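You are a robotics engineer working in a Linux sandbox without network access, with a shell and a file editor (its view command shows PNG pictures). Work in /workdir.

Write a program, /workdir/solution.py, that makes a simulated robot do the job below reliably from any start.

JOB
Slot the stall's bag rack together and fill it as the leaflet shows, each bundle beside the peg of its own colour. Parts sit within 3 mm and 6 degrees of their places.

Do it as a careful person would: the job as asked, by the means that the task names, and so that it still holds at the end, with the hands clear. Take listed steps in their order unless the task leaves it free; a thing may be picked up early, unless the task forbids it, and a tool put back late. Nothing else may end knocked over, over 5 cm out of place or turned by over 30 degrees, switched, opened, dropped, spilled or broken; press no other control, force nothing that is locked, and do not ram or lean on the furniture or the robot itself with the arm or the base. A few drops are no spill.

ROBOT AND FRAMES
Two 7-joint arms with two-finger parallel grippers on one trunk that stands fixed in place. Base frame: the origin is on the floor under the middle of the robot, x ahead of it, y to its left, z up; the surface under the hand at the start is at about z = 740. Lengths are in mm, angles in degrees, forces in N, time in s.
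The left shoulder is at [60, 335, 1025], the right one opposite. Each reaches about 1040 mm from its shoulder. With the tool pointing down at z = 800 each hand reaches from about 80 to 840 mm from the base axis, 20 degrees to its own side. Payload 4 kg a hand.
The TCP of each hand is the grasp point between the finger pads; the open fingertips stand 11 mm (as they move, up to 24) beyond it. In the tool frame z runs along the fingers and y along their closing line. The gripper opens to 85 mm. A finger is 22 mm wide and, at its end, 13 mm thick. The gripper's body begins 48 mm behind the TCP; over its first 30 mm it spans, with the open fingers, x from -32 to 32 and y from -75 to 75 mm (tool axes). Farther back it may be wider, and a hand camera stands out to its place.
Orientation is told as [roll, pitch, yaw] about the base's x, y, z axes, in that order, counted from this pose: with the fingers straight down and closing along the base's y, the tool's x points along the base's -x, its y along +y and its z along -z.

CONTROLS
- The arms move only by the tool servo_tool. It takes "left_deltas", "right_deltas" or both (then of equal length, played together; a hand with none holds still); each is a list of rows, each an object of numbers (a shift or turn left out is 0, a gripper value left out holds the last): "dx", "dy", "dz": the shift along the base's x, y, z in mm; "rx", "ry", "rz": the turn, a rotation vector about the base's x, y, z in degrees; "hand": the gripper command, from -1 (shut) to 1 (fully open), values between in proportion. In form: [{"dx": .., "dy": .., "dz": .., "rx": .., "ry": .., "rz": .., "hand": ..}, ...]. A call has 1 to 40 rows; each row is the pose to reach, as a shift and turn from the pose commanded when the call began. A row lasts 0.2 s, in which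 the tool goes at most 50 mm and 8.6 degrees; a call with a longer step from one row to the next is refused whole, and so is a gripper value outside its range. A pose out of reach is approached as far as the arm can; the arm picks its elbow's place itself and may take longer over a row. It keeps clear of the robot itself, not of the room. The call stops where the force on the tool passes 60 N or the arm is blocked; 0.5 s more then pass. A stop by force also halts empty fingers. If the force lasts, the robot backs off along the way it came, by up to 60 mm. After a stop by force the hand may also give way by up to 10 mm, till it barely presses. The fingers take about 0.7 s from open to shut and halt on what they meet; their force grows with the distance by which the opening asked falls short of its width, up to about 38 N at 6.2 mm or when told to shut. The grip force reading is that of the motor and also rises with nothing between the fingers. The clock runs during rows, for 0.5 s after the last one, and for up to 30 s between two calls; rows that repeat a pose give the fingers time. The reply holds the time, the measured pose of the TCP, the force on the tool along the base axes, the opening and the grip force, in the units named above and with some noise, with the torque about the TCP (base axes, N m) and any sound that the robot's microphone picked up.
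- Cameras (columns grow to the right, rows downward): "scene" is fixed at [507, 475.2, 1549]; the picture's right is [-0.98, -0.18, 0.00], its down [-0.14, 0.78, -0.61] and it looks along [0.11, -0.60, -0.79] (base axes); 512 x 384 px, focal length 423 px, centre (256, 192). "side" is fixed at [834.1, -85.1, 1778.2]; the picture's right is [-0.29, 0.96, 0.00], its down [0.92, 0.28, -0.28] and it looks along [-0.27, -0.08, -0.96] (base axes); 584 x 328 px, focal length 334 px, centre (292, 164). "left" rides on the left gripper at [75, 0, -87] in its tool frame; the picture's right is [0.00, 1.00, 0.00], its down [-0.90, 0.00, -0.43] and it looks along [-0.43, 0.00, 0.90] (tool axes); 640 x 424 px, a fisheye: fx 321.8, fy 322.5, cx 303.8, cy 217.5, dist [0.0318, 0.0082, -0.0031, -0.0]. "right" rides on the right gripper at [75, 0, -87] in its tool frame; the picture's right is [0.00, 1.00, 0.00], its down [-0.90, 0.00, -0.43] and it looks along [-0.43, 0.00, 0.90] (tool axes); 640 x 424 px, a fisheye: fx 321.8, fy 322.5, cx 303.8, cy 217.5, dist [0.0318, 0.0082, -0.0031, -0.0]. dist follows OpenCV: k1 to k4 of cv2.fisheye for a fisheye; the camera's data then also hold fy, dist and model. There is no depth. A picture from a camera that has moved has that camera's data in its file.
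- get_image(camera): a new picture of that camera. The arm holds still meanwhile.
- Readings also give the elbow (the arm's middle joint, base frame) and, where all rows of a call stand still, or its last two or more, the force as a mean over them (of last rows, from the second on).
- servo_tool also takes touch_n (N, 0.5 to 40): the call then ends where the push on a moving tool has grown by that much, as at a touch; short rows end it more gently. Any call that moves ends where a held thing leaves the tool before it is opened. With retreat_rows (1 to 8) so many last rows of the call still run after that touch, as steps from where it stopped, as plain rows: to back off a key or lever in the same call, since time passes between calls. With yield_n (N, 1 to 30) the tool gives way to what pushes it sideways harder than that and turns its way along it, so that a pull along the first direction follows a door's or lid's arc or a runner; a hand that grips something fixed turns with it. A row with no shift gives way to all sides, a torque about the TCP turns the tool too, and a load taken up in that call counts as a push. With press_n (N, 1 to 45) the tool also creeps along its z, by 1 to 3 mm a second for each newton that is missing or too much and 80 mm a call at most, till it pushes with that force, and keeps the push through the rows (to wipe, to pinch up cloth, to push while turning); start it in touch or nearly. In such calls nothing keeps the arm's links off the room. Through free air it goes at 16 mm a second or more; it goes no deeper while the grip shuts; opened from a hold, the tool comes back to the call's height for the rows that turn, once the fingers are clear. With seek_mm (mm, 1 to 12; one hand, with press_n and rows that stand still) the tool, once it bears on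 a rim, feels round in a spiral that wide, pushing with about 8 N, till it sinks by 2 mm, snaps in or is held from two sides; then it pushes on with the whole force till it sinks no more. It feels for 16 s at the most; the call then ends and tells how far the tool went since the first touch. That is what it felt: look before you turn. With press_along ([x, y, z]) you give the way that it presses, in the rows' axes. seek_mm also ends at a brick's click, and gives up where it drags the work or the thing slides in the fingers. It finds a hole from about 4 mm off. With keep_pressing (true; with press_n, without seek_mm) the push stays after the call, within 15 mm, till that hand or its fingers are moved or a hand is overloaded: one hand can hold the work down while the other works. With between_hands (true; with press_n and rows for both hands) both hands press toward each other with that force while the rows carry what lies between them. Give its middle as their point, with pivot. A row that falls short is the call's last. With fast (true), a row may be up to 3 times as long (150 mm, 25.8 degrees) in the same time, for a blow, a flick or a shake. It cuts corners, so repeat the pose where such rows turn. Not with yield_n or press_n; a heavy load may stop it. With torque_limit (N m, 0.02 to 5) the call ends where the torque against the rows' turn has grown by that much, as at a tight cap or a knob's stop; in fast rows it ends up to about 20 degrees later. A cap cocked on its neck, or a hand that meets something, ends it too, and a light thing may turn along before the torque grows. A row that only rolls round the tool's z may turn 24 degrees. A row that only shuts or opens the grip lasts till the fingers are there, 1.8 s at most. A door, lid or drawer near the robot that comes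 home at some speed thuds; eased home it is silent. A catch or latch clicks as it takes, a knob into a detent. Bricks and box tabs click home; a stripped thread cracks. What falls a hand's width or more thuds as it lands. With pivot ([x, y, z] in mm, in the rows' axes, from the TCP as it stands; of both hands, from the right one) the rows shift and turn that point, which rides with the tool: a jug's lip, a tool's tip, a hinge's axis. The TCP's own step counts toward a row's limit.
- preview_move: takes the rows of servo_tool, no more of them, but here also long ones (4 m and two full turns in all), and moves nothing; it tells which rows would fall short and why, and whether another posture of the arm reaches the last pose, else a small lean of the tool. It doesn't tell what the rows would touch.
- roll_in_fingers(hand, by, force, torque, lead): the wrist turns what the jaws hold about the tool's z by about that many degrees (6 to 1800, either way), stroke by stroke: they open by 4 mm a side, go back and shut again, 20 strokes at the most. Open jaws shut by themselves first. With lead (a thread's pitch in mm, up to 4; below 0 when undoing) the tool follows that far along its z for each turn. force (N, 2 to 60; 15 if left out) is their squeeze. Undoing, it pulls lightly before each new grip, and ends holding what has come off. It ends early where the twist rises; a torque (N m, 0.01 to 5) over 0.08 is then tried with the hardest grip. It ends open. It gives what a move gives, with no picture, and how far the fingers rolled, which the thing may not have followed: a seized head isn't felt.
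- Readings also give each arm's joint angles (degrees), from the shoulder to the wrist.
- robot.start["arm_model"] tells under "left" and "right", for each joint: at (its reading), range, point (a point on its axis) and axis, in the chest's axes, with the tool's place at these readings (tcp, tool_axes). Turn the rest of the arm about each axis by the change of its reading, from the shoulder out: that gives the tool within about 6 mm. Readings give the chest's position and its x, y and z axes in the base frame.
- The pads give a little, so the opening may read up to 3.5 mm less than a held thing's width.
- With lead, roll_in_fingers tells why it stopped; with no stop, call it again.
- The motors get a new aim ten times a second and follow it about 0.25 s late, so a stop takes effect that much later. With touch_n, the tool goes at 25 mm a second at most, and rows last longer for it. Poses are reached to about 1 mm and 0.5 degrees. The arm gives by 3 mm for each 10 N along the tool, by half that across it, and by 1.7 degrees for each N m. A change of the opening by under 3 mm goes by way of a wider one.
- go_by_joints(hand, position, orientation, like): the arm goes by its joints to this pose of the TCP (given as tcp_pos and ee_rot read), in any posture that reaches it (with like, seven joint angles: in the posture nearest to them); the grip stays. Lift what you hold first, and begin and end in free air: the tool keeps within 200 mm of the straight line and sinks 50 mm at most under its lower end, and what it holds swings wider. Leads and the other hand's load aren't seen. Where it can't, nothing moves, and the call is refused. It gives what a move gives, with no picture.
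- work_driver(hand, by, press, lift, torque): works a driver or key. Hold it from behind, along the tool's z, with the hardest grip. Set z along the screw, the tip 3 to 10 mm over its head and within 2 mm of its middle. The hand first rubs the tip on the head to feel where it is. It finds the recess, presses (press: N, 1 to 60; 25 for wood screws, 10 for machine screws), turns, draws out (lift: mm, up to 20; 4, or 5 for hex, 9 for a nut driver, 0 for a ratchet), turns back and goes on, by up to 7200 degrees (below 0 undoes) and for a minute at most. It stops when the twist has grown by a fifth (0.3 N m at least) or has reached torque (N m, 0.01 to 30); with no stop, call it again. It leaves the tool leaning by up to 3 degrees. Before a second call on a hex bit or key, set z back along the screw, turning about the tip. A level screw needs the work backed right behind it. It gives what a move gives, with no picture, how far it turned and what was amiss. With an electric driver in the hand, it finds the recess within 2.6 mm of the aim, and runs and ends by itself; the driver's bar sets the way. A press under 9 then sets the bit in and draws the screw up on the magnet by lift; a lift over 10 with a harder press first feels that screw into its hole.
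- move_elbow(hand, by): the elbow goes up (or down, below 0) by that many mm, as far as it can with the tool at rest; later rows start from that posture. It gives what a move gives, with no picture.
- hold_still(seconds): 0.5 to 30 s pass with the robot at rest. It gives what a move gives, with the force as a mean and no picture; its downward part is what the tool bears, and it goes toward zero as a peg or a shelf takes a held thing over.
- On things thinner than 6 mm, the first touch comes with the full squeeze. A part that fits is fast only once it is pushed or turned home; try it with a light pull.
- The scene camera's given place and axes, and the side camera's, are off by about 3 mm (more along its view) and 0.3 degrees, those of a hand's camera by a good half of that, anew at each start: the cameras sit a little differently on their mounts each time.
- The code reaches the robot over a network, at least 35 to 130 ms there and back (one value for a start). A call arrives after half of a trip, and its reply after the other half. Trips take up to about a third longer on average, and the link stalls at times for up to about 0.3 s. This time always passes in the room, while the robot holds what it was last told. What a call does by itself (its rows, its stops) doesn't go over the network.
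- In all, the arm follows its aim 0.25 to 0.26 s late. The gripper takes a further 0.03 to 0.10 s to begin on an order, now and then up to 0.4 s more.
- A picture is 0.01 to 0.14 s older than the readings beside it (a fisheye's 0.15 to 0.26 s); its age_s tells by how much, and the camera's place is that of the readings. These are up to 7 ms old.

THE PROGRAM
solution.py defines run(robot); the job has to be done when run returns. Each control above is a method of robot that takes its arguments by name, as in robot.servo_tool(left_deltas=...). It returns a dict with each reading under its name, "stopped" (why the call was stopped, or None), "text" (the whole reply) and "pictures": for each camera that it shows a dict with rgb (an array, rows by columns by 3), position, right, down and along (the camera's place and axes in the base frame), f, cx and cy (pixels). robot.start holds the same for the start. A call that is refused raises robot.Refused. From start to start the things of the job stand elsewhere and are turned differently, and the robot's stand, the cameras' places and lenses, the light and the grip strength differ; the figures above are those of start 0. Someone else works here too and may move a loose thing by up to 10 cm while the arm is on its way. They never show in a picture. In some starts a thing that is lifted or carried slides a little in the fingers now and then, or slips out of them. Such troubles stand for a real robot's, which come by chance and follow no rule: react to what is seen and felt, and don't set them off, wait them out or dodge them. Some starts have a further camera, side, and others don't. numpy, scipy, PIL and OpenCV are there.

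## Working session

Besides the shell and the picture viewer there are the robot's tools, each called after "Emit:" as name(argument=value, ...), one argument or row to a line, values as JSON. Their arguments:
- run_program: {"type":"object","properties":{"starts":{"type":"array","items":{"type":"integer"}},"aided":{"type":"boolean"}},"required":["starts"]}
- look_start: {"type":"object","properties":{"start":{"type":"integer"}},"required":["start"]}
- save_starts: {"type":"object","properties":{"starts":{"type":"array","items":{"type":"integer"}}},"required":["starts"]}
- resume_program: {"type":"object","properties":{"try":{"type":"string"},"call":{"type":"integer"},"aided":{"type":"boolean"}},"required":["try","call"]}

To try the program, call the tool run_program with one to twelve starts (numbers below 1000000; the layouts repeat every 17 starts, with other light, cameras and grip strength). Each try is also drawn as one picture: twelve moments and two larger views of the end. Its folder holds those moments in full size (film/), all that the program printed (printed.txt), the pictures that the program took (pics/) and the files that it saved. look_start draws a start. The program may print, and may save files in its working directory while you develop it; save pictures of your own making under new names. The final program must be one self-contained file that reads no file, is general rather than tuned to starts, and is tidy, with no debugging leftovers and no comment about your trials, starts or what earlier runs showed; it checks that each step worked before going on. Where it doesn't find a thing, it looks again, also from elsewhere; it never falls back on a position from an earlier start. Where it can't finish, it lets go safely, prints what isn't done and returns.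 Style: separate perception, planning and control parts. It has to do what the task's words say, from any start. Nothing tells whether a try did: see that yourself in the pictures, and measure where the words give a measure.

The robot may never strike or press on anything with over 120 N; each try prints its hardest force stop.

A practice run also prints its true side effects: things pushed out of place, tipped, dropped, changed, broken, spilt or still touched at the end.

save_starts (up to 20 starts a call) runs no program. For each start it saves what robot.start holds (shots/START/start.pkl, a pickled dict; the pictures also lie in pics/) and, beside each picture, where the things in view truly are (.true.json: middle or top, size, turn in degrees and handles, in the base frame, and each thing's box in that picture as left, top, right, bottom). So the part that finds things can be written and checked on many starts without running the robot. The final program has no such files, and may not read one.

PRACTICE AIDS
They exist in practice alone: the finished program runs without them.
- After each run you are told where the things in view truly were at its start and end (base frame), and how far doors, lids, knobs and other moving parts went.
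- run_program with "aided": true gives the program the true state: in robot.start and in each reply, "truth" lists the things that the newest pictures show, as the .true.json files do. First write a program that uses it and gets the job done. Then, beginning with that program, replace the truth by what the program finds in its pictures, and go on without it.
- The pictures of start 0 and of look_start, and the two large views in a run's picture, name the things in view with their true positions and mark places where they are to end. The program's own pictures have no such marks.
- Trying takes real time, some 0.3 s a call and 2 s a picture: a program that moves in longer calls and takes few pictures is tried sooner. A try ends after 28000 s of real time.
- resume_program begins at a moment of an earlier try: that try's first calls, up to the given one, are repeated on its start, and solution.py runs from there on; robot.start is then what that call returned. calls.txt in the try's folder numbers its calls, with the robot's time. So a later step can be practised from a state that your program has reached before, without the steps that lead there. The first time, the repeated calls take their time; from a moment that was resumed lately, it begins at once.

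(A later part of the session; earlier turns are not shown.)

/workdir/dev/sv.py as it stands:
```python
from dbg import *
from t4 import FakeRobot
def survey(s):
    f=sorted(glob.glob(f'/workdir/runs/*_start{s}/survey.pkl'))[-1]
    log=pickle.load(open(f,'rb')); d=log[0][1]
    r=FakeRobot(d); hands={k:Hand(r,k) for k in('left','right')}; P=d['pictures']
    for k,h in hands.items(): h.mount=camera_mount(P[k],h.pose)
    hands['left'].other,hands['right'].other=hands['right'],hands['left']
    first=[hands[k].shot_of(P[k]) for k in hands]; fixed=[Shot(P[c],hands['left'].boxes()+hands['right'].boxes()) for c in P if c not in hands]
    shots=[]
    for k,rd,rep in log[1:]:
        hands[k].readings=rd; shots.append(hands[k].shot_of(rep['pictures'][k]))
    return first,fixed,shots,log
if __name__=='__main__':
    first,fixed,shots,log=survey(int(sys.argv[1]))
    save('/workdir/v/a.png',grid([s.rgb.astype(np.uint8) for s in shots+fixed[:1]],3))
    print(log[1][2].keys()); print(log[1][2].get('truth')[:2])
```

```bash
cd /workdir; cat src/35_find.py
```

```text
def camera_mount(picture, tool):
    """Where the hand's camera sits in the tool frame, from the open finger pads in its picture."""
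    shot = Shot(picture, pose=tool @ CAMERA_MOUNT)
    pose = sweep(PADS, tool, [shot], (4.5, 4.5, 4.5, 0, 0, 0), (0.5, 0.5, 0.75, 1, 1, 1))
    match = fit(PADS, pose, [shot], np.array([4, 4, 4, 0.4, 0.4, 0.4]), reaches=(3, 2, 1.5), prior=tool)
    return inv(match.pose) @ shot.pose if match.holds(0.4) else None


class Plan:
    """A level grid over part of the table, onto which pictures are projected as if seen from straight above."""

    def __init__(self, area, z, cell):
        x0, x1, y0, y1 = area
        self.cell, self.z = cell, z
        self.points = np.stack(np.meshgrid(np.arange(x0, x1, cell), np.arange(y0, y1, cell), [z]), -1)[:, :, 0]

    def blend(self, shots, layer, blockers=Boxes()):
        """The mean over the shots of an image that is made from each, leaving out what the blockers cover."""
        total, seen = 0.0, 0.3
        for shot in shots:
            pixels, inside = shot.project(self.points)
            weight = inside * (1 - sample(np.float32(shot.masked | shot.covered(blockers)), pixels))
            total, seen = total + weight * sample(layer(shot), pixels), seen + weight
        return (total / seen).astype(np.float32)

    def search(self, images, score, yaws, count, apart):
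        """The level poses at which a score peaks.

        The score is given one function for each image, which takes a rectangle in the sought thing's axes as
        (x, y, half length, half width) and returns the image's mean over it for every place of the thing.
        """
        rows, columns = self.points.shape[:2]
        side = int(np.hypot(rows, columns)) + 2

        def means_of(image):
            def mean(x, y, half_x, half_y):
                size = [2 * int(round(half / self.cell - 0.5)) + 1 for half in (half_x, half_y)]
                return np.roll(cv2.blur(image, size), (-round(y / self.cell), -round(x / self.cell)), (0, 1))
            return mean

        scores = []
        for yaw in yaws:
            warp = cv2.getRotationMatrix2D((columns / 2, rows / 2), float(yaw), 1.0)
            warp[:, 2] += (side - columns) / 2, (side - rows) / 2
            turned = score(*(means_of(cv2.warpAffine(image, warp, (side, side))) for image in images))
            scores.append(cv2.warpAffine(turned, warp, (columns, rows), flags=cv2.INTER_LINEAR | cv2.WARP_INVERSE_MAP))
        scores = np.array(scores)
        best = scores.max(0)
        found = []
        for _ in range(count):
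            cell = np.unravel_index(best.argmax(), best.shape)
            found.append(level(*self.points[cell], yaws[scores[(..., *cell)].argmax()]))
            best[(abs(apply(inv(found[-1]), self.points)[..., :2]) < apart).all(-1)] = -np.inf
        return found


def area_round(pose, half_x, half_y=None):
    x, y, _ = place_of(pose)
    half_y = half_y or half_x
    return x - half_x, x + half_x, y - half_y, y + half_y


def dark_lines(shot):
    """How much darker each pixel is than its surroundings, for grooves and holes."""
    red = cv2.GaussianBlur(shot.rgb[..., 0], (0, 0), 0.5) + 10
    size = 2 * int(7 * shot.focal[0] / (shot.eye[2] - TABLE) + 1.5) + 1
    return np.clip(1 - red / cv2.morphologyEx(red, cv2.MORPH_CLOSE, np.ones((size, size), np.uint8)), 0, 0.4)


def settle(shape, pose, shots, blockers=Boxes(), span=6.0):
    """Fit a thing that stands level, from a pose that is some mm and a few degrees off."""
    pose = sweep(shape, pose, shots, (span, span, 0, 0, 0, 3), (span / 4, span / 4, 1, 1, 1, 1), blockers)
    return fit(shape, pose, shots, np.array([span, span, 0.3, 0, 0, 3]), blockers, (3, 2, 1.5))


def best_of(matches, support, count=12):
    return max((match for match in matches if match.holds(support, count)), key=lambda match: match.support,
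               default=None)


def find_base(shots, area, blockers=Boxes()):
    """The rack's frame, from the base's dark grooves and holes."""
    def score(dark):
        holes = sum(dark(x, POST_Y, 7, 7) for x in (-POST_X, POST_X)) + sum(dark(PEG_X, y, 4, 4) for y in BAY_Y)
        return (np.minimum(dark(-GROOVE_X, 0, 3, 112), dark(GROOVE_X, 0, 3, 112)) + 0.12 * holes
                - dark(0, 0, 75, 110) - 0.7 * dark(PEG_X, 0, 14, 120))

    plan = Plan(area, TABLE + BASE_HEIGHT, 3.0)
    poses = plan.search([plan.blend(shots, dark_lines)], score, np.arange(0, 360, 2.0), 2, 12)
    return best_of((settle(BASE, pose, shots, blockers, 8.0) for pose in poses), 0.4, 60)


def find_bar(shots, area, blockers):
    """The bar, as a strip of wood with bare table around it; its x points to the end with the posts."""
    def score(wood):
        return (wood(0, 0, 152, 17) - 0.6 * np.maximum(wood(0, -29, 150, 5), wood(0, 29, 150, 5))
                - 0.05 * (wood(-163, 0, 7, 16) + wood(163, 0, 7, 16)))

    def posts_seen(pose):
        return sum(edge_scores(POST, post_in_bar(pose, x)[None], shots, blockers)[0] for x in BAR_POSTS)

    plan = Plan(area, TABLE + BAR_HEIGHT, 3.0)
    wood = plan.blend(shots, lambda shot: ramp(shot.tones[..., 0], 0.04, 0.12) * ramp(shot.tones[..., 2], -0.9, -0.6),
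                      blockers)
    poses = plan.search([wood], score, np.arange(0, 180, 2.0), 3, 12)
    match = best_of((settle(BAR, pose, shots, blockers, 8.0) for pose in poses), 0.3, 40)
    return match and settle(BAR, max(match.pose, match.pose @ turn(Z, 180), key=posts_seen), shots, blockers, 2.0)


def post_in_bar(bar, x):
    return bar @ level(x, 0, POST.size[2] / 2 - SOCKET_DEPTH, 90)


def find_leaflet(shots, rack):
    """The leaflet's board, as a tall white sheet behind the base."""
    x, y, _ = place_of(rack)
    grid = np.array(list(itertools.product(np.arange(130, 400, 12), np.arange(-380, 380, 15), np.arange(-30, 31, 5))))
    poses = np.tile(shift(x, y, TABLE + 4), (len(grid), 1, 1))
    poses[:, :2, 3] += grid[:, :2]
    poses[:, :3, :3] = Rotation.from_euler('ZY', np.c_[grid[:, 2], np.full(len(grid), LEAFLET_LEAN)], True).as_matrix()
    rim = LEAFLET.lines[::3]
    outward = np.cross(rim[:, 3:], X)
    scores = 0.0
    for shot in shots:
        paper = shot.tones[..., 2] + 2 * shot.tones[..., 1] - 2 * length(shot.tones[..., :2] - (0, 0.1))
        paper = cv2.GaussianBlur(cv2.morphologyEx(paper, cv2.MORPH_CLOSE, np.ones((5, 5), np.uint8)), (0, 0), 1.5)
        (inner, seen), (outer, _) = (shot.project(apply(poses, rim[:, :3] + k * outward)) for k in (-12, 12))
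        scores = scores + (np.clip(sample(paper, inner) - sample(paper, outer), -0.25, 0.25) * seen).mean(1)
    pose = sweep(LEAFLET, poses[np.argmax(scores)], shots, (9, 12, 0, 0, 0, 3), (3, 3, 1, 1, 1, 1))
    return best_of([fit(LEAFLET, pose, shots, np.array([10, 10, 5, 1, 2, 3]))], 0.3, 40)


def find_upright_bundle(colour, shots, area, blockers):
    """A bundle that stands on its long edge, from the band across its tinted top."""
    def score(band, tint):
        return (band(0, 0, 14, 16) - 0.25 * (band(-21, 0, 4, 15) + band(21, 0, 4, 15))
                + np.minimum(tint(-49, 0, 32, 15), tint(49, 0, 32, 15))
                - 0.25 * (tint(0, -25, 80, 4) + tint(0, 25, 80, 4)) - 0.1 * (tint(-89, 0, 4, 15) + tint(89, 0, 4, 15)))

    plan = Plan(area, TABLE + BUNDLE.size[2], 3.0)
    band = plan.blend(shots, lambda shot: shot.paint(colour))
    tint = plan.blend(shots, lambda shot: paint_in(cv2.GaussianBlur(shot.tones, (0, 0), 2.0), colour, faint=True))
    pose, = plan.search([band, tint], score, np.arange(0, 180, 4.0), 1, 60)
    return best_of([settle(BUNDLE, pose @ shift(z=-BUNDLE.size[2] / 2), shots, blockers)], 0.3, 40)


def find_stored_plates(shape, colour, count, shots, area, blockers, yaws=np.arange(0, 180, 2.0)):
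    """Plates that stand on edge in their stand, from the bright lines of their top edges."""
    def score(lines):
        half = shape.size[0] / 2
        return (lines(0, 0, half, 3) - 0.7 * np.maximum(lines(0, -8, half, 3), lines(0, 8, half, 3))
                - 0.1 * (lines(-half - 6, 0, 5, 3) + lines(half + 6, 0, 5, 3)))

    def bright(shot):
        others = np.maximum(shot.paint('orange'), shot.covered(blockers)) if colour == 'wood' else 0
        return (shot.paint(colour) * (1 - others) * np.exp(shot.tones[..., 2])).astype(np.float32)

    plan = Plan(area, TABLE + STAND_FLOOR + shape.size[2], 2.0)
    poses = plan.search([plan.blend(shots, bright)], score, yaws, count, (200, 24))
    poses = [pose @ shift(z=-shape.size[2] / 2) for pose in poses]
    neighbours = [shape.boxes.at(pose) for pose in poses]
    matches = [settle(shape, pose, shots, sum(neighbours[:i] + neighbours[i + 1:], blockers))
               for i, pose in enumerate(poses)]
    return [match for match in matches if match.holds(0.4, 30)]


def table_map(shots, known):
    """Points of the table, each with its distance from the table's edge and from anything unknown."""
    def bare(shot):
        return ramp(length(shot.tones[..., :2]), 0.13, 0.09) * ramp(abs(shot.tones[..., 2] + 0.12), 0.45, 0.35)

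    plan = Plan(WORKSPACE, TABLE, 5.0)
    points = plan.points.reshape(-1, 3)
    taken = (known.distances(points + Z).min(1) < 12).reshape(plan.points.shape[:2])
    free = cv2.medianBlur(np.uint8((plan.blend(shots, bare, known) > 0.55) | taken), 5)
    return points, ndimage.distance_transform_edt(np.pad(free, 1))[1:-1, 1:-1].ravel() * plan.cell


class PegView:
    """The rays that pass close by a place, each with the likelihood that it shows a peg's colour."""

    def __init__(self, colour, centre, shots, blockers, lookalikes):
        grid = np.stack(np.meshgrid(*[np.arange(-34, 35, 2.0)] * 2), -1).reshape(-1, 2)
        grid = grid[length(grid) < 33]
        self.blockers, self.eyes, rows = blockers, [shot.eye for shot in shots], []
        for index, shot in enumerate(shots):
            points = apply(shift(*centre) @ turn(swing(Z, shot.eye - centre)), np.c_[grid, 0 * grid[:, 0]])
            points = points[shot.sees(points + 8 * unit(shot.eye - points), blockers.grown(1.0))]
            pixels = shot.project(points)[0]
            clear = sample(np.float32(shot.covered(lookalikes)), pixels) < 0.1
            rows.append(np.c_[points, unit(points - shot.eye), sample(shot.paint(colour), pixels),
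                              np.full(len(points), index)][clear])
        rows = np.vstack(rows)
        self.points, self.rays, self.paint, self.shot = rows[:, :3], rows[:, 3:6], rows[:, 6], rows[:, 7].astype(int)

    def outline(self, middle, axis, radius, half):
        """The signed distance of each ray from the outline of a cylinder."""
        offset = self.points - middle
        cosine = self.rays @ axis
        sine = np.sqrt(np.maximum(1 - cosine ** 2, 1e-6))
        depth = np.sum(offset * self.rays, 1)
        along = (offset @ axis - depth * cosine) / sine
        across = np.sqrt(np.maximum(np.sum(offset ** 2, 1) - depth ** 2 - along ** 2, 1e-6))
        beyond, short = abs(along) - half * sine, radius * abs(cosine) + 0.2
        u, v = np.maximum(beyond, 0) / short, across / radius
        k = np.hypot(u, v)
        return np.maximum((k - 1) * k / np.hypot(u / short, v / radius), beyond - short)

    def silhouette(self, pose, stems, blur):
        axis, middle = pose[:3, 2], place_of(pose)
        head = self.outline(middle, axis, PEG.RADIUS, PEG.HALF)
        stem = self.outline(middle + axis * (PEG.TIP - PEG.HALF) / 2, axis, PEG.STEM_RADIUS, (-PEG.TIP - PEG.HALF) / 2)
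        return np.clip(0.5 - np.minimum(head, np.where(stems, stem, np.inf)) / blur, 0, 1)

    def fit(self, pose, slack, blurs=(7, 6, 5, 4, 2.5, 2.5)):
        """Match the peg's outline to its colour; slack is how far it may shift, and turn about its x and y."""
        prior, stiffness = pose, 1 / np.maximum(slack, 1e-3) ** 2

        def moved(five):
            return shift(*five[:3]) @ prior @ turn([*five[3:], 0])

        five, overlap = np.zeros(5), 0.0
        for blur in blurs:
            stem = apply(moved(five), [(0, 0, PEG.TIP + 6)])
            stems = np.array([not self.blockers.grown(-1.0).hide(eye, stem)[0] for eye in self.eyes])[self.shot]
            drawn = self.silhouette(moved(five), stems, blur)
            rows = np.array([self.silhouette(moved(five + step), stems, blur) - drawn for step in 0.3 * np.eye(5)]) / 0.3
            five = five + np.linalg.solve(rows @ rows.T + np.diag(stiffness), rows @ (self.paint - drawn) - stiffness * five)
            overlap = 2 * drawn @ self.paint / (drawn @ drawn + self.paint @ self.paint + 1e-6)
        return Match(moved(five), float(overlap), int(drawn @ self.paint))


def peg_pose(middle, axis):
    """A peg's pose with its y level, so that fingers from above close along it."""
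    heading = np.degrees(np.arctan2(axis[1], axis[0])) if abs(axis[2]) < 0.999 else 0.0
    return level(*middle, heading) @ turn(Y, angle(Z, axis))


def find_peg(colour, shots, area, blockers, lookalikes):
    """A peg in any pose, from the blobs of its colour that the pictures agree on."""
    heights = TABLE + np.arange(10, 100, 5.0)
    spots, layers = [], []
    for shot in shots:
        paint = shot.paint(colour) * ~shot.covered(lookalikes)
        scale = shot.focal[0] / (shot.eye[2] - TABLE)
        layers.append(cv2.GaussianBlur(paint, (0, 0), 4 * scale))
        _, _, stats, middles = cv2.connectedComponentsWithStats(np.uint8(layers[-1] > 0.45))
        for ray in shot.rays(middles[1:][stats[1:, cv2.CC_STAT_AREA] > 30 * scale ** 2]):
            spots.extend(shot.eye + ray * ((heights - shot.eye[2]) / ray[2])[:, None])
    spots = np.array([spot for spot in spots if area[0] < spot[0] < area[1] and area[2] < spot[1] < area[3]])
    if not len(spots):
        return None
    votes = sum(shot.sees(spots, blockers) * (sample(layer, shot.project(spots)[0]) - 0.3)
                for shot, layer in zip(shots, layers))
    votes = votes - 0.004 * (spots[:, 2] - TABLE) - 10 * (blockers.distances(spots).min(1, initial=99) < 3)
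    return resting_peg(colour, spots[np.argmax(votes)], shots, blockers, lookalikes)


def resting_peg(colour, spot, shots, blockers, lookalikes):
    """The pose of the peg near a spot: standing, lying or on its head if one of these fits, or else leaning."""
    view = PegView(colour, spot, shots, blockers, lookalikes)
    column = np.c_[np.tile(spot[:2], (130, 1)), TABLE + np.arange(130)]
    filled = blockers.grown(np.array([2, 2, 0])).distances(column).min(1, initial=9) < 0.5
    guesses = [(Z, TABLE - PEG.TIP)]
    for floor in [TABLE, *column[:-1, 2][filled[:-1] & ~filled[1:]]]:
        guesses += [(turn(Z, heading)[:3, 0], floor + PEG.RADIUS) for heading in range(0, 360, 45)]
        guesses += [(-Z, floor + PEG.HALF)] + [(Z, floor + PEG.HALF), (Z, floor - PEG.TIP)] * int(floor > TABLE)
    ray = unit(sum(unit(eye - spot) for eye in view.eyes))
    matches = [view.fit(peg_pose(spot + ray * (z - spot[2]) / ray[2], axis), (8, 8, 0, 20 * (axis[2] == 0), 0))
               for axis, z in guesses]

    def merit(match):
        underside = place_of(match.pose) - 8 * Z
        return match.support - 0.05 * (match.pose[2, 2] < -0.5) - (blockers.distances(underside[None]).min() == 0)

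    stable = max(matches, key=merit)
    leaning = max((view.fit(stable.pose @ turn(lean), (6, 6, 4, 20, 20)) for lean in (30 * X, -30 * X, 30 * Y, -30 * Y)),
                  key=lambda match: match.support)
    best = leaning if leaning.support > stable.support + 0.05 and 20 < angle(Z, leaning.pose[:3, 2]) < 160 else stable
    return best_of([Match(peg_pose(place_of(best.pose), best.pose[:3, 2]), best.support, best.count)], 0.65, 40)
```

```bash
cd /workdir; cat src/40_scene.py src/50_reach.py src/60_control.py
```

```text
# ======================================================================================================
# What is known about the table
# ======================================================================================================

@dataclass(eq=False)
class Place:
    """A place for a part, in one of the scene's frames; depth is how far the part sinks in between other things."""
    frame: str
    local: np.ndarray
    depth: float = 0.0


@dataclass(eq=False)
class Part:
    shape: Shape
    colour: str
    place: Place = None               # None while it is held or lost
    seat: Place = None                # the seat in the rack that it fills

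    def __str__(self):
        return f'{self.colour} {self.shape.name}' if self.shape in (PEG, BUNDLE) else self.shape.name


def seats_for(part):
    """The seats in the rack that a part may fill."""
    def seat(x, y, foot, depth):
        middle = -PEG.TIP if part.shape is PEG else part.shape.size[2] / 2
        return Place('rack', level(x, y, foot + middle, 90 * (part.shape is SIDE)), depth)

    if part.shape is SIDE:
        return [seat(x, 0, -SOCKET_DEPTH, SOCKET_DEPTH) for x in (GROOVE_X, -GROOVE_X)]
    if part.shape is WALL:
        return [seat(0, y, 0, SIDE.size[2] - SOCKET_DEPTH) for y in WALL_Y]
    if part.shape is POST:
        return [seat(x, POST_Y, -SOCKET_DEPTH, SOCKET_DEPTH) for x in (-POST_X, POST_X)]
    if part.shape is SIGN:
        return [seat(0, POST_Y, POST.size[2] - SOCKET_DEPTH - SIGN_SLOT, SIGN_SLOT)]
    y = BAY_Y[COLOURS.index(part.colour)]
    return [seat(PEG_X, y, -SOCKET_DEPTH, SOCKET_DEPTH) if part.shape is PEG else seat(0, y, 0, WALL.size[2])]


class Scene:
    FIXTURES = {'rack': BASE, 'bar': BAR, 'stand': STAND, 'leaflet': LEAFLET}

    def __init__(self):
        self.frames = {'table': np.eye(4)}
        self.parts = ([Part(SIDE, 'teal') for _ in range(2)] + [Part(WALL, 'wood') for _ in WALL_Y]
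                      + [Part(PEG, colour) for colour in COLOURS] + [Part(POST, 'wood') for _ in range(2)]
                      + [Part(SIGN, 'orange')] + [Part(BUNDLE, colour) for colour in COLOURS])
        self.slots = []
        self.table = np.zeros((0, 3)), np.zeros(0)

    def all(self, shape):
        return [part for part in self.parts if part.shape is shape]

    def pose(self, place):
        return self.frames[place.frame] @ place.local

    def place_at(self, shape, pose):
        """A pose as a place: in the frame of the fixture in which the part stands, if there is one."""
        foot = apply(pose, [(0, 0, PEG.TIP + 2 if shape is PEG else 2 - shape.size[2] / 2)])
        for name in ('rack', 'bar', 'stand'):
            if name in self.frames and self.FIXTURES[name].boxes.at(self.frames[name]).distances(foot).min() == 0:
                return Place(name, inv(self.frames[name]) @ pose, SOCKET_DEPTH)
        return Place('table', pose)

    def boxes(self, without=()):
        """Everything on the table but some parts, or fixtures given by name."""
        things = [shape.boxes.at(self.frames[name]) for name, shape in self.FIXTURES.items()
                  if name in self.frames and name not in without]
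        things += [part.shape.boxes.at(self.pose(part.place)) for part in self.parts
                   if part.place and part not in without]
        return sum(things, Boxes())

    def obstacles(self, without=()):
        """What a hand has to keep clear of; it may come very near to the surfaces that parts rest on."""
        floors = Boxes.spanning((0, 1500, -1500, 1500, TABLE - 100, TABLE)) + self.boxes([*self.parts, 'leaflet'])
        return floors.at(shift(z=-1.5)) + self.boxes([*without, 'rack', 'bar', 'stand'])

    def lookalikes(self, peg):
        """The things that show a peg's colour too."""
        others = [part for part in self.parts if part is peg or part.colour != peg.colour]
        return self.boxes([*others, 'rack', 'bar', 'stand']).grown(2.5)

    def vacant(self, places, but=None):
        taken = [self.pose(part.place) for part in self.parts if part.place and part is not but]
        return [place for place in places if all(distance(self.pose(place), pose) > 12 for pose in taken)]

    def open_seats(self, part):
        taken = [other.seat.local for other in self.parts if other.seat and other is not part]
        return [seat for seat in seats_for(part) if all(distance(seat.local, local) > 1 for local in taken)]

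# ======================================================================================================
# Planning: reach and paths
# ======================================================================================================

class Arm:
    """What one arm can reach, judged with its elbow up."""

    def __init__(self, side, model, chest):
        joints = np.array(model['point'], float) + chest
        self.side, self.sign = side, 1.0 if side == 'left' else -1.0
        self.shoulder = np.r_[joints[0, :2], joints[1, 2]]
        self.upper, self.fore = length(joints[3] - joints[1]), length(joints[5] - joints[3])
        self.hand = length(np.array(model['tcp']) + chest - joints[5])

    def posture(self, tools):
        """For tool poses: the wrist's place, its bend, and the hand's spin from the middle of its range."""
        fingers = tools[..., :3, 2]
        wrist = place_of(tools) - self.hand * fingers
        span = np.minimum(length(wrist - self.shoulder), self.upper + self.fore - 1e-3)[..., None]
        out = unit(wrist - self.shoulder)
        up = unit(Z - out * out[..., 2:])
        along = (self.upper ** 2 - self.fore ** 2 + span ** 2) / (2 * span)
        forearm = (span - along) * out - np.sqrt(np.maximum(self.upper ** 2 - along ** 2, 0)) * up
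        hinge = -unit(np.cross(forearm, fingers))
        closing = tools[..., :3, 1]
        spin = np.degrees(np.arctan2(np.sum(np.cross(closing, hinge) * fingers, -1), np.sum(closing * hinge, -1)))
        return wrist, angle(forearm, fingers), spin

    def margin(self, tools, strict=True):
        """How far tool poses lie inside the arm's range, in mm of reach or their like; negative if outside."""
        wrist, bend, spin = self.posture(tools)
        span = length(wrist - self.shoulder)
        limits = [self.upper + self.fore - 3 - span, span - 270, 3 * (112 - bend), wrist[..., 0] - 160]
        if strict:
            limits += [3 * (bend - 15), 2 * (145 - abs(spin)), wrist[..., 0] - 190, self.sign * wrist[..., 1] + 130]
        return np.min(limits, 0)

    def pulled_in(self, tools):
        """Tool poses drawn level toward the shoulder as far as is needed to reach them."""
        out = self.posture(tools)[0] - self.shoulder
        limit = np.sqrt(np.maximum((self.upper + self.fore - 3.5) ** 2 - out[:, 2] ** 2, 0))
        tools = tools.copy()
        tools[:, :2, 3] -= unit(out[:, :2]) * np.maximum(length(out[:, :2]) - limit, 0)[:, None]
        return tools

    def yaw_and_lean(self, tool, spin=None):
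        """A tool pose as a yaw, counted on through the last joint's range, and a lean from the vertical."""
        lean = swing(-Z, tool[:3, 2])
        yaw = yaw_of(turn(-lean) @ tool @ DOWN)
        wrist, _, usual = self.posture(tool)
        out = wrist - self.shoulder
        near = 180 + np.degrees(np.arctan2(out[1], out[0])) + (usual if spin is None else spin)
        return near + wrap(yaw - near), lean

    def between(self, start, goal, shares, spin=None):
        """Tool poses on the way from start to goal, turning the way round that the last joint allows."""
        (yaw0, lean0), (yaw1, lean1) = self.yaw_and_lean(start, spin), self.yaw_and_lean(goal)
        if angle(start[:3, 1], goal[:3, 1]) < 12 and spin is None:
            yaw1 = yaw0 + wrap(yaw1 - yaw0)
        shares = np.asarray(shares, float)[:, None]
        turns = (Rotation.from_rotvec(lean0 + shares * (lean1 - lean0), degrees=True)
                 * Rotation.from_rotvec((yaw0 + shares * (yaw1 - yaw0)) * Z, degrees=True))
        poses = np.tile(np.eye(4), (len(shares), 1, 1))
        poses[:, :3, :3] = turns.as_matrix() @ DOWN[:3, :3]
        poses[:, :3, 3] = place_of(start) + shares * (place_of(goal) - place_of(start))
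        return poses


def line(start, goal, count=12):
    """Poses on the straight way from start to goal."""
    return np.array([start @ twist(share * untwist(inv(start) @ goal)) for share in np.linspace(0, 1, count)])


def turned_between(poses):
    steps = poses[1:, :3, :3] @ poses[:-1, :3, :3].transpose(0, 2, 1)
    return np.degrees(Rotation.from_matrix(steps).magnitude())


def resample(poses, mm, degrees):
    """Rows along a finely sampled path, none longer than mm or degrees, eased in and out."""
    effort = np.maximum(length(np.diff(place_of(poses), axis=0)) / mm, turned_between(poses) / degrees)
    effort = np.r_[0, np.cumsum(effort + 1e-9)]
    total = effort[-1]
    if total <= 2.5:
        marks = np.linspace(0, total, int(np.ceil(total)) + 1)[1:]
    else:
        marks = np.r_[np.linspace(0.5, total - 0.5, int(np.ceil(total - 1)) + 1), total]
    rows = []
    for mark in marks:
        i = int(np.clip(np.searchsorted(effort, mark), 1, len(effort) - 1))
        share = (mark - effort[i - 1]) / (effort[i] - effort[i - 1])
        rows.append(poses[i - 1] @ twist(share * untwist(inv(poses[i - 1]) @ poses[i])))
    return np.array(rows)


# ======================================================================================================
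# Control
# ======================================================================================================

class Hand:
    """One hand: its commanded pose, its readings, its camera and its basic moves."""

    def __init__(self, robot, side):
        self.robot, self.side, self.readings = robot, side, robot.start
        self.arm = Arm(side, robot.start['arm_model'][side], np.array(robot.start['chest position']))
        self.aim = self.pose
        self.mount = CAMERA_MOUNT

    def reading(self, name):
        return np.array(self.readings[f'{self.side}_{name}'], float)

    @property
    def pose(self):
        roll, pitch, yaw = self.reading('ee_rot')
        return shift(*self.reading('tcp_pos')) @ turn(Z, yaw) @ turn(Y, pitch) @ turn(X, roll) @ DOWN

    @property
    def width(self):
        return float(self.reading('width'))

    @property
    def spin(self):
        return -self.arm.sign * self.reading('joint angles')[6]

    def boxes(self):
        """The room that the hand and its arm take up."""
        elbow, wrist = self.reading('elbow'), apply(self.pose, -self.arm.hand * Z)
        return (gripper_boxes(self.width).at(self.pose) + Boxes.bar(wrist, elbow, 45)
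                + Boxes.bar(elbow, self.arm.shoulder, 50))

    def shot_of(self, picture):
        return Shot(picture, self.boxes().grown(1.0) + self.other.boxes(), self.pose @ self.mount)

    def look(self):
        return self.shot_of(self.robot.get_image(camera=self.side)['pictures'][self.side])

    def servo(self, poses, opening=None, **options):
        """Play poses as the rows of one call; tells whether the hand got to the last of them."""
        rows = []
        for pose in poses:
            six = np.r_[place_of(pose) - place_of(self.aim), untwist(pose @ inv(self.aim))[3:]]
            rows.append(dict(zip(('dx', 'dy', 'dz', 'rx', 'ry', 'rz'), map(float, six))))
            if opening is not None:
                rows[-1]['hand'] = float(np.clip(opening / 42.5 - 1, -1, 1))
        self.readings = self.robot.servo_tool(**{f'{self.side}_deltas': rows}, **options)
        missed = untwist(inv(poses[-1]) @ self.pose)
        arrived = (not self.readings['stopped'] and 'press_n' not in options
                   and length(missed[:3]) < 5 and length(missed[3:]) < 2)
        self.aim = poses[-1] if arrived else self.pose
        return arrived

    def follow(self, path, mm=42.0, degrees=7.5, opening=None, **options):
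        """Follow a finely sampled path from the commanded pose."""
        rows = resample(np.concatenate([self.aim[None], path]), mm, degrees)
        turned = np.cumsum(turned_between(np.concatenate([self.aim[None], rows])))
        calls = int(max(np.ceil(len(rows) / 38), np.ceil(turned[-1] / 140), 1))
        return all(self.servo([*part, part[-1]], opening, **options) for part in np.array_split(rows, calls))

    def go(self, goal, **options):
        return self.follow(self.arm.between(self.aim, goal, np.linspace(0, 1, 31)[1:], self.spin), **options)

    def grip(self, opening):
        self.servo([self.aim] * 2, opening)
```

```bash
cd /workdir; cat src/55_plan.py; cat dev/f3.py; cat dev/build.py
```

```text
def route(arm, start, goal, body, obstacles, spin):
    """A way up, across and down that keeps the body (boxes in the tool frame) clear, as three legs."""
    clear_ends = body.gaps(np.array([start, goal]), obstacles)
    reach = length(body.corners()[:, :2]).max()
    best, best_slack = None, -4.0
    for height in np.arange(max(start[2, 3], goal[2, 3]), 1120, 18.0):
        a, b = (shift(z=height - end[2, 3]) @ end for end in (start, goal))
        across = arm.between(a, b, np.linspace(0, 1, 41), spin)
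        legs = [arm.pulled_in(leg) for leg in (line(start, a, 8), across, line(b, goal, 8))]
        path = np.concatenate(legs)
        needed = np.full(len(path), 16.0)
        for end, clear in zip((start, goal), clear_ends):
            strayed = length(place_of(path - end)[:, :2]) + reach * length(path[:, :3, 0] - end[:3, 0])
            needed = np.minimum(needed, clear - 1 + 0.4 * strayed)
        slack = (body.gaps(path, obstacles) - needed).min()
        if slack > best_slack and arm.margin(path[8:-8], strict=False).min() > 0:
            best, best_slack = legs, slack
            if slack >= 0:
                break
    return best


def viewpoints(arm, target, away, obstacles, tilts=(15, 0, -15, -30)):
    """Free tool poses from which the hand's camera looks at a point from some distance, with its eye points."""
    poses = np.array([level(0, 0, 0, yaw) @ turn(Y, tilt) @ DOWN for yaw in range(0, 360, 15) for tilt in tilts])
    sight = turn(Y, -17)[:3, 2]
    poses[:, :3, 3] = target - poses[:, :3, :3] @ (place_of(CAMERA_MOUNT) + away * sight)
    poses = poses[arm.margin(poses) > 15]
    poses = poses[gripper_boxes(85).gaps(poses, obstacles) > 18]
    return poses, place_of(poses @ CAMERA_MOUNT)


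# ======================================================================================================
# Planning: grasps and moves
# ======================================================================================================

class Grasps:
    """The ways to hold a kind of part, as tool poses in its frame, and the turns that leave it looking the same."""

    def __init__(self, width, openings, release, choices, turns=(0, 180)):
        self.width, self.openings, self.release = width, openings, release
        self.poses = np.array([shift(x, 0, z) @ turn(Z, yaw) @ turn(Y, tilt) @ DOWN @ shift(z=bite - finger_reach(width))
                               for x, z, yaw, tilt, bite, _ in choices])
        self.costs = np.array([choice[-1] for choice in choices])
        self.symmetries = np.array([turn(Z, degrees) for degrees in turns])


def plate_grasps(shape, offsets):
    """Grasps on the top edge, best near the first offset, where the camera also sees the plate's end."""
    thickness, top = shape.size[1], shape.size[2] / 2
    return Grasps(thickness, (22.0, 30.0), thickness + 10,
                  [(x, top - 14, 0, tilt, 12, 0.04 * abs(x - offsets[0]) + abs(tilt) * (0.07 if tilt > 0 else 0.1))
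                   for x in offsets for tilt in (0, -10, 10, -20, 20, -30, 30, -40, 40, 50)])


GRASPS = {
    SIDE: plate_grasps(SIDE, (-24, 0, 24)),
    WALL: plate_grasps(WALL, (-22, 0, 22)),
    SIGN: plate_grasps(SIGN, (-20, 0, 20, 40)),
    POST: Grasps(16.0, (28.0, 36.0), 26.0,
                 [(0, 54, yaw, tilt, 12, 0.07 * abs(tilt)) for yaw in (0, 90) for tilt in range(-40, 51, 10)]),
    BUNDLE: Grasps(34.0, (41.0, 46.0, 54.0, 68.0), 40.0,
                   [(x, 57.5 - depth, 0, tilt, 6, 0.06 * abs(x) + 0.08 * abs(tilt) + 1.5 * (depth < 20))
                    for x in (0, -20, 20, -40, 40) for tilt in (0, -12, 12, -24, 24, 36) for depth in (14, 22)]),
    PEG: Grasps(19.0, (26.0, 32.0), 26.0,
                [(0, z, 0, side * tilt, bite, cost) for side in (1, -1) for tilt, z, bite, cost in (
                    (0, 4, 10, 0), (15, 3, 8, 0.5), (30, 1, 4, 2), (45, -0.4, 1, 3), (60, 2.4, 3.5, 3), (75, 3, 5.5, 2),
                    (90, 0, 8, 1), (105, -3, 5.5, 2), (120, -2.4, 3.5, 3), (135, 0.4, 1, 3))], range(0, 360, 15))}


def clearance_cost(gaps):
    return np.where(gaps > 1.5, 10 / np.maximum(gaps, 1.5) - 1, np.inf)


@dataclass
class Option:
    """One end of a move: the part's pose as gripped (in the frame of its place), the opening and any drop."""
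    local: np.ndarray
    opening: float
    drop: float


@dataclass
class Move:
    part: Part
    arm: Arm
    grasp: np.ndarray
    pick: Option
    target: Place
    put: Option
    cost: float


class Planner:
    """Chooses hands, grasps and stops on the way for the scene as it is known."""

    def __init__(self, scene, arms):
        self.scene, self.arms = scene, arms

    def variants(self, part, place, picking):
        """The part's poses in the grip at a place, with their costs and drops.

        A loose plate or bundle can be tipped over by the closing fingers, which brings a far one within reach, and
        a bundle can be let go a little above its seat, where the fingers have no room to go down with it.
        """
        shape, local = part.shape, place.local
        choices = [(local, 0.0, 0.0)]
        upright = self.scene.pose(place)[2, 2] > 0.95
        if picking and upright and (shape, place.frame) == (BUNDLE, 'table'):
            pivot = shift(z=10)
            choices += [(shift(z=abs(lean) / 8) @ local @ pivot @ turn(X, lean) @ inv(pivot), 6 + abs(lean) / 2, 0.0)
                        for lean in (-21, -14, -7, 7, 14, 21)]
        elif picking and place.frame == 'stand':
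            pivot = shift(z=7 - shape.size[2] / 2)
            foot = level(*place_of(local @ pivot), yaw_of(local))
            choices = [(foot @ turn(X, lean) @ inv(pivot), abs(lean), 0.0) for lean in (0, -2.5, 2.5, -4.5, 4.5)]
        elif not picking and (shape, place.frame) == (BUNDLE, 'rack'):
            choices += [(local, 1 + 0.25 * drop, drop) for drop in (16.0, 20.0, 24.0, 28.0, 33.0)]
        return [(pose @ turned, cost, drop) for pose, cost, drop in choices for turned in GRASPS[shape].symmetries]

    def options(self, part, place, arm, picking, ignored=()):
        """For each of the part's grasps, the cost of its best use at a place (or infinity), and that use."""
        grasps, frame = GRASPS[part.shape], self.scene.frames[place.frame]
        variants = self.variants(part, place, picking)
        tools = np.array([shift(z=drop) @ frame @ local for local, _, drop in variants])[:, None] @ grasps.poses
        margins = np.minimum(arm.margin(tools), arm.margin(shift(z=place.depth + 12) @ tools))
        costs = (np.array([cost for _, cost, _ in variants])[:, None] + 0.08 * np.maximum(45 - margins, 0)
                 + 0.03 * np.maximum(angle(tools[..., :3, 2], -Z) - 45, 0))
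        costs[(margins < 1) | (tools[..., 2, 2] > -0.3)] = np.inf
        others = self.scene.obstacles([part, *ignored]).near(place_of(self.scene.pose(place)), 420)
        live = np.isfinite(costs)
        costs[live] += clearance_cost(gripper_boxes(grasps.width).gaps(tools[live], others, 10.0))
        live = np.isfinite(costs)
        itself = part.shape.boxes.at(self.scene.pose(place)) if picking and part.shape is not PEG else Boxes()
        widths = np.array(grasps.openings if picking else [grasps.release])
        gaps = np.array([np.minimum(gripper_boxes(width).gaps(tools[live], others + itself, 10.0),
                                    (width - grasps.width) / 2 if picking else 10.0) for width in widths])
        openings = np.zeros(costs.shape)
        openings[live] = widths[gaps.argmax(0)]
        costs[live] += clearance_cost(gaps.max(0))
        best = costs.argmin(0)
        return costs.min(0), [Option(variants[v][0], openings[v, g], variants[v][2]) for g, v in enumerate(best)]

    def moves(self, part, stops, ignored=(), most=3):
        """The cheapest chain of moves that takes a part to one of the last stops, by way of the earlier ones.

        The stops are given as lists of places; the search takes in one more list at a time, from the last.
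        """
        known = {}

        def at(place, arm, picking):
            if (place, arm, picking) not in known:
                known[place, arm, picking] = self.options(part, place, arm, picking, ignored)
            return known[place, arm, picking]

        def hop(source, target):
            found = []
            for arm in self.arms:
                pick_costs, picks = at(source, arm, True)
                if np.isfinite(pick_costs).any():
                    put_costs, puts = at(target, arm, False)
                    costs = pick_costs + put_costs + GRASPS[part.shape].costs
                    g = costs.argmin()
                    if np.isfinite(costs[g]):
                        found.append(Move(part, arm, GRASPS[part.shape].poses[g], picks[g], target, puts[g], costs[g]))
            return min(found, key=lambda move: move.cost, default=None)

        def cheapest(source, onward):
            chains = [[move, *rest] for target, rest in onward if (move := hop(source, target))]
            return min(chains, key=lambda chain: sum(move.cost + 10 for move in chain), default=None)

        if not any(np.isfinite(at(part.place, arm, True)[0]).any() for arm in self.arms):
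            return None
        onward = [(place, []) for place in stops[-1]]
        for places in stops[-2::-1][:most - 1]:
            if chain := cheapest(part.place, onward):
                return chain
            onward += [(place, chain) for place in places if (chain := cheapest(place, onward))]
        return cheapest(part.place, onward)

    def free_places(self, part, yaws, count, ignored=()):
        """Places on the bare table with room round them, the nearest first."""
        points, room = self.scene.table
        here = place_of(self.scene.pose(part.place))
        obstacles = self.scene.boxes([part, *ignored])
        rest = (shift(z=PEG.RADIUS) @ turn(Y, 90) if part.shape is PEG else shift(z=part.shape.size[2] / 2))
        spots = points[(room > 40) & (points[:, :2] % 20 == 0).all(1) & (points[:, 0] < 760)]
        found = []
        for yaw in yaws:
            poses = np.array([level(*spot, yaw) @ rest for spot in spots]).reshape(-1, 4, 4)
            corners = apply(poses, part.shape.boxes.corners())[..., :2]
            cells = np.clip(np.round((corners - points[0, :2]) / 5), 0, (points[-1, :2] - points[0, :2]) / 5).astype(int)
            inside = room.reshape(-1, int(np.ptp(points[:, 0]) / 5) + 1)[cells[..., 1], cells[..., 0]].min(1) > 20
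            poses = poses[inside & (part.shape.boxes.gaps(poses, obstacles, 80.0) > (70 if part.shape is PEG else 26))]
            chosen = []
            for pose in sorted(poses, key=lambda pose: length(place_of(pose) - here)):
                if len(chosen) < count and all(distance(pose, other) > 70 for other in chosen):
                    chosen.append(pose)
            found += chosen
        return [Place('table', pose) for pose in sorted(found, key=lambda pose: length(place_of(pose) - here))]

    def stops_for(self, part):
        """Where a part can be set down to be gripped anew, as lists in the order in which it would pass them."""
        scene = self.scene
        if part.shape is PEG:
            holes = scene.vacant([Place('bar', shift(x, 0, PEG.HALF), SOCKET_DEPTH) for x in BAR_HOLES])
            if any(other.seat for other in scene.parts):
                return [self.free_places(part, range(0, 360, 90), 2), holes]
            return [[Place('rack', level(0, 0, PEG.RADIUS, yaw) @ turn(Y, 90)) for yaw in range(0, 360, 90)], holes]
        if part.shape is BUNDLE:
            return [self.free_places(part, (0, 90), 2)]
        if part.shape is POST:
            return [scene.vacant([Place('bar', post_in_bar(np.eye(4), x), SOCKET_DEPTH) for x in BAR_POSTS])]
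        height = STAND_FLOOR + part.shape.size[2] / 2
        return [scene.vacant([Place('stand', shift(0, y, height), SOCKET_DEPTH) for y in scene.slots])]

    def to_seat(self, part, ignored=()):
        """The moves that bring a part into the rack, after any that clear bundles out of its way."""
        seats = self.scene.open_seats(part)
        return self.moves(part, [seats], ignored) or self.moves(part, [*self.stops_for(part), seats], ignored)
from sv import *
SH={'side':SIDE,'wall':WALL,'sign':SIGN}
def scene_of(s):
    L=pickle.load(open(f'lay{s}.pkl','rb')); sc=Scene()
    sc.frames.update(rack=L['rack'],bar=L['bar'],leaflet=L['leaf'])
    P=np.array([place_of(p) for n,p in L['PL']]); sc.frames['stand']=level((P[:,0].max()+P[:,0].min())/2,np.median(P[:,1]),740,90)
    sc.slots=[apply(inv(sc.frames['stand']),p)[1] for p in P]
    for n,shp in SH.items():
        for part,p in zip(sc.all(shp),[p for k,p in L['PL'] if k==n]): part.place=sc.place_at(shp,p)
    for part,p in zip(sc.all(POST),L['posts']): part.place=sc.place_at(POST,p)
    for part in sc.all(PEG): part.place=sc.place_at(PEG,L['pegs'][part.colour])
    for part in sc.all(BUNDLE): part.place=sc.place_at(BUNDLE,L['B'][part.colour])
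    if 'table' not in L:
        first,fixed,shots,log=survey(s); L['table']=table_map(first+fixed+shots,sc.boxes()); pickle.dump(L,open(f'lay{s}.pkl','wb'))
    sc.table=L['table']
    am=eval(open('arm_model0.txt').read())
    return sc,[Arm(k,am[k],np.array([0,0,1025.])) for k in('left','right')]
def desc(sc,m):
    g=m.grasp; pk=sc.frames[m.part.place.frame]@m.pick.local if m.part.place else None
    return '%s>%s c%.0f x%.0f t%.0f o%.0f d%.0f'%(m.arm.side[0],m.target.frame,m.cost,apply(g,[0,0,12])[0],np.degrees(np.arctan2(-g[0,2]-g[1,2],-g[2,2])),m.pick.opening,m.put.drop)
if __name__=='__main__':
  ims=[]
  for s in map(int,sys.argv[1:]):
    sc,arms=scene_of(s); pl=Planner(sc,arms); t0=time.time(); print('==',s)
    for peg in sc.all(PEG):
        if sc.pose(peg.place)[2,2]<.9 or peg.place.frame!='bar':
            ch=pl.to_seat(peg); print('  early',peg,round(angle(sc.pose(peg.place)[:3,2],Z)),ch and [desc(sc,m) for m in ch])
            if ch and len(ch)>1: peg.place=ch[-2].target
    for shp in (SIDE,WALL,PEG,POST,SIGN,BUNDLE):
        todo=sc.all(shp); out=[]
        while todo:
            part=todo.pop(0); ch=pl.to_seat(part)
            out.append((part.colour[0]+':' if shp in (PEG,BUNDLE) else '')+(' '.join(desc(sc,m) for m in ch) if ch else 'NONE'))
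            part.place=part.seat=ch[-1].target if ch else sc.open_seats(part)[0]
        print('  ',shp.name,' | '.join(out))
    print('   t',round(time.time()-t0))
import glob,sys
src=''.join(open(f).read() for f in sorted(glob.glob('/workdir/src/*.py')))
extra=''.join(open(f).read() for f in sys.argv[1:])
open('/workdir/solution.py','w').write(src.rstrip('\n')+'\n'+extra)
open('/workdir/dev/sol.py','w').write(src)
```

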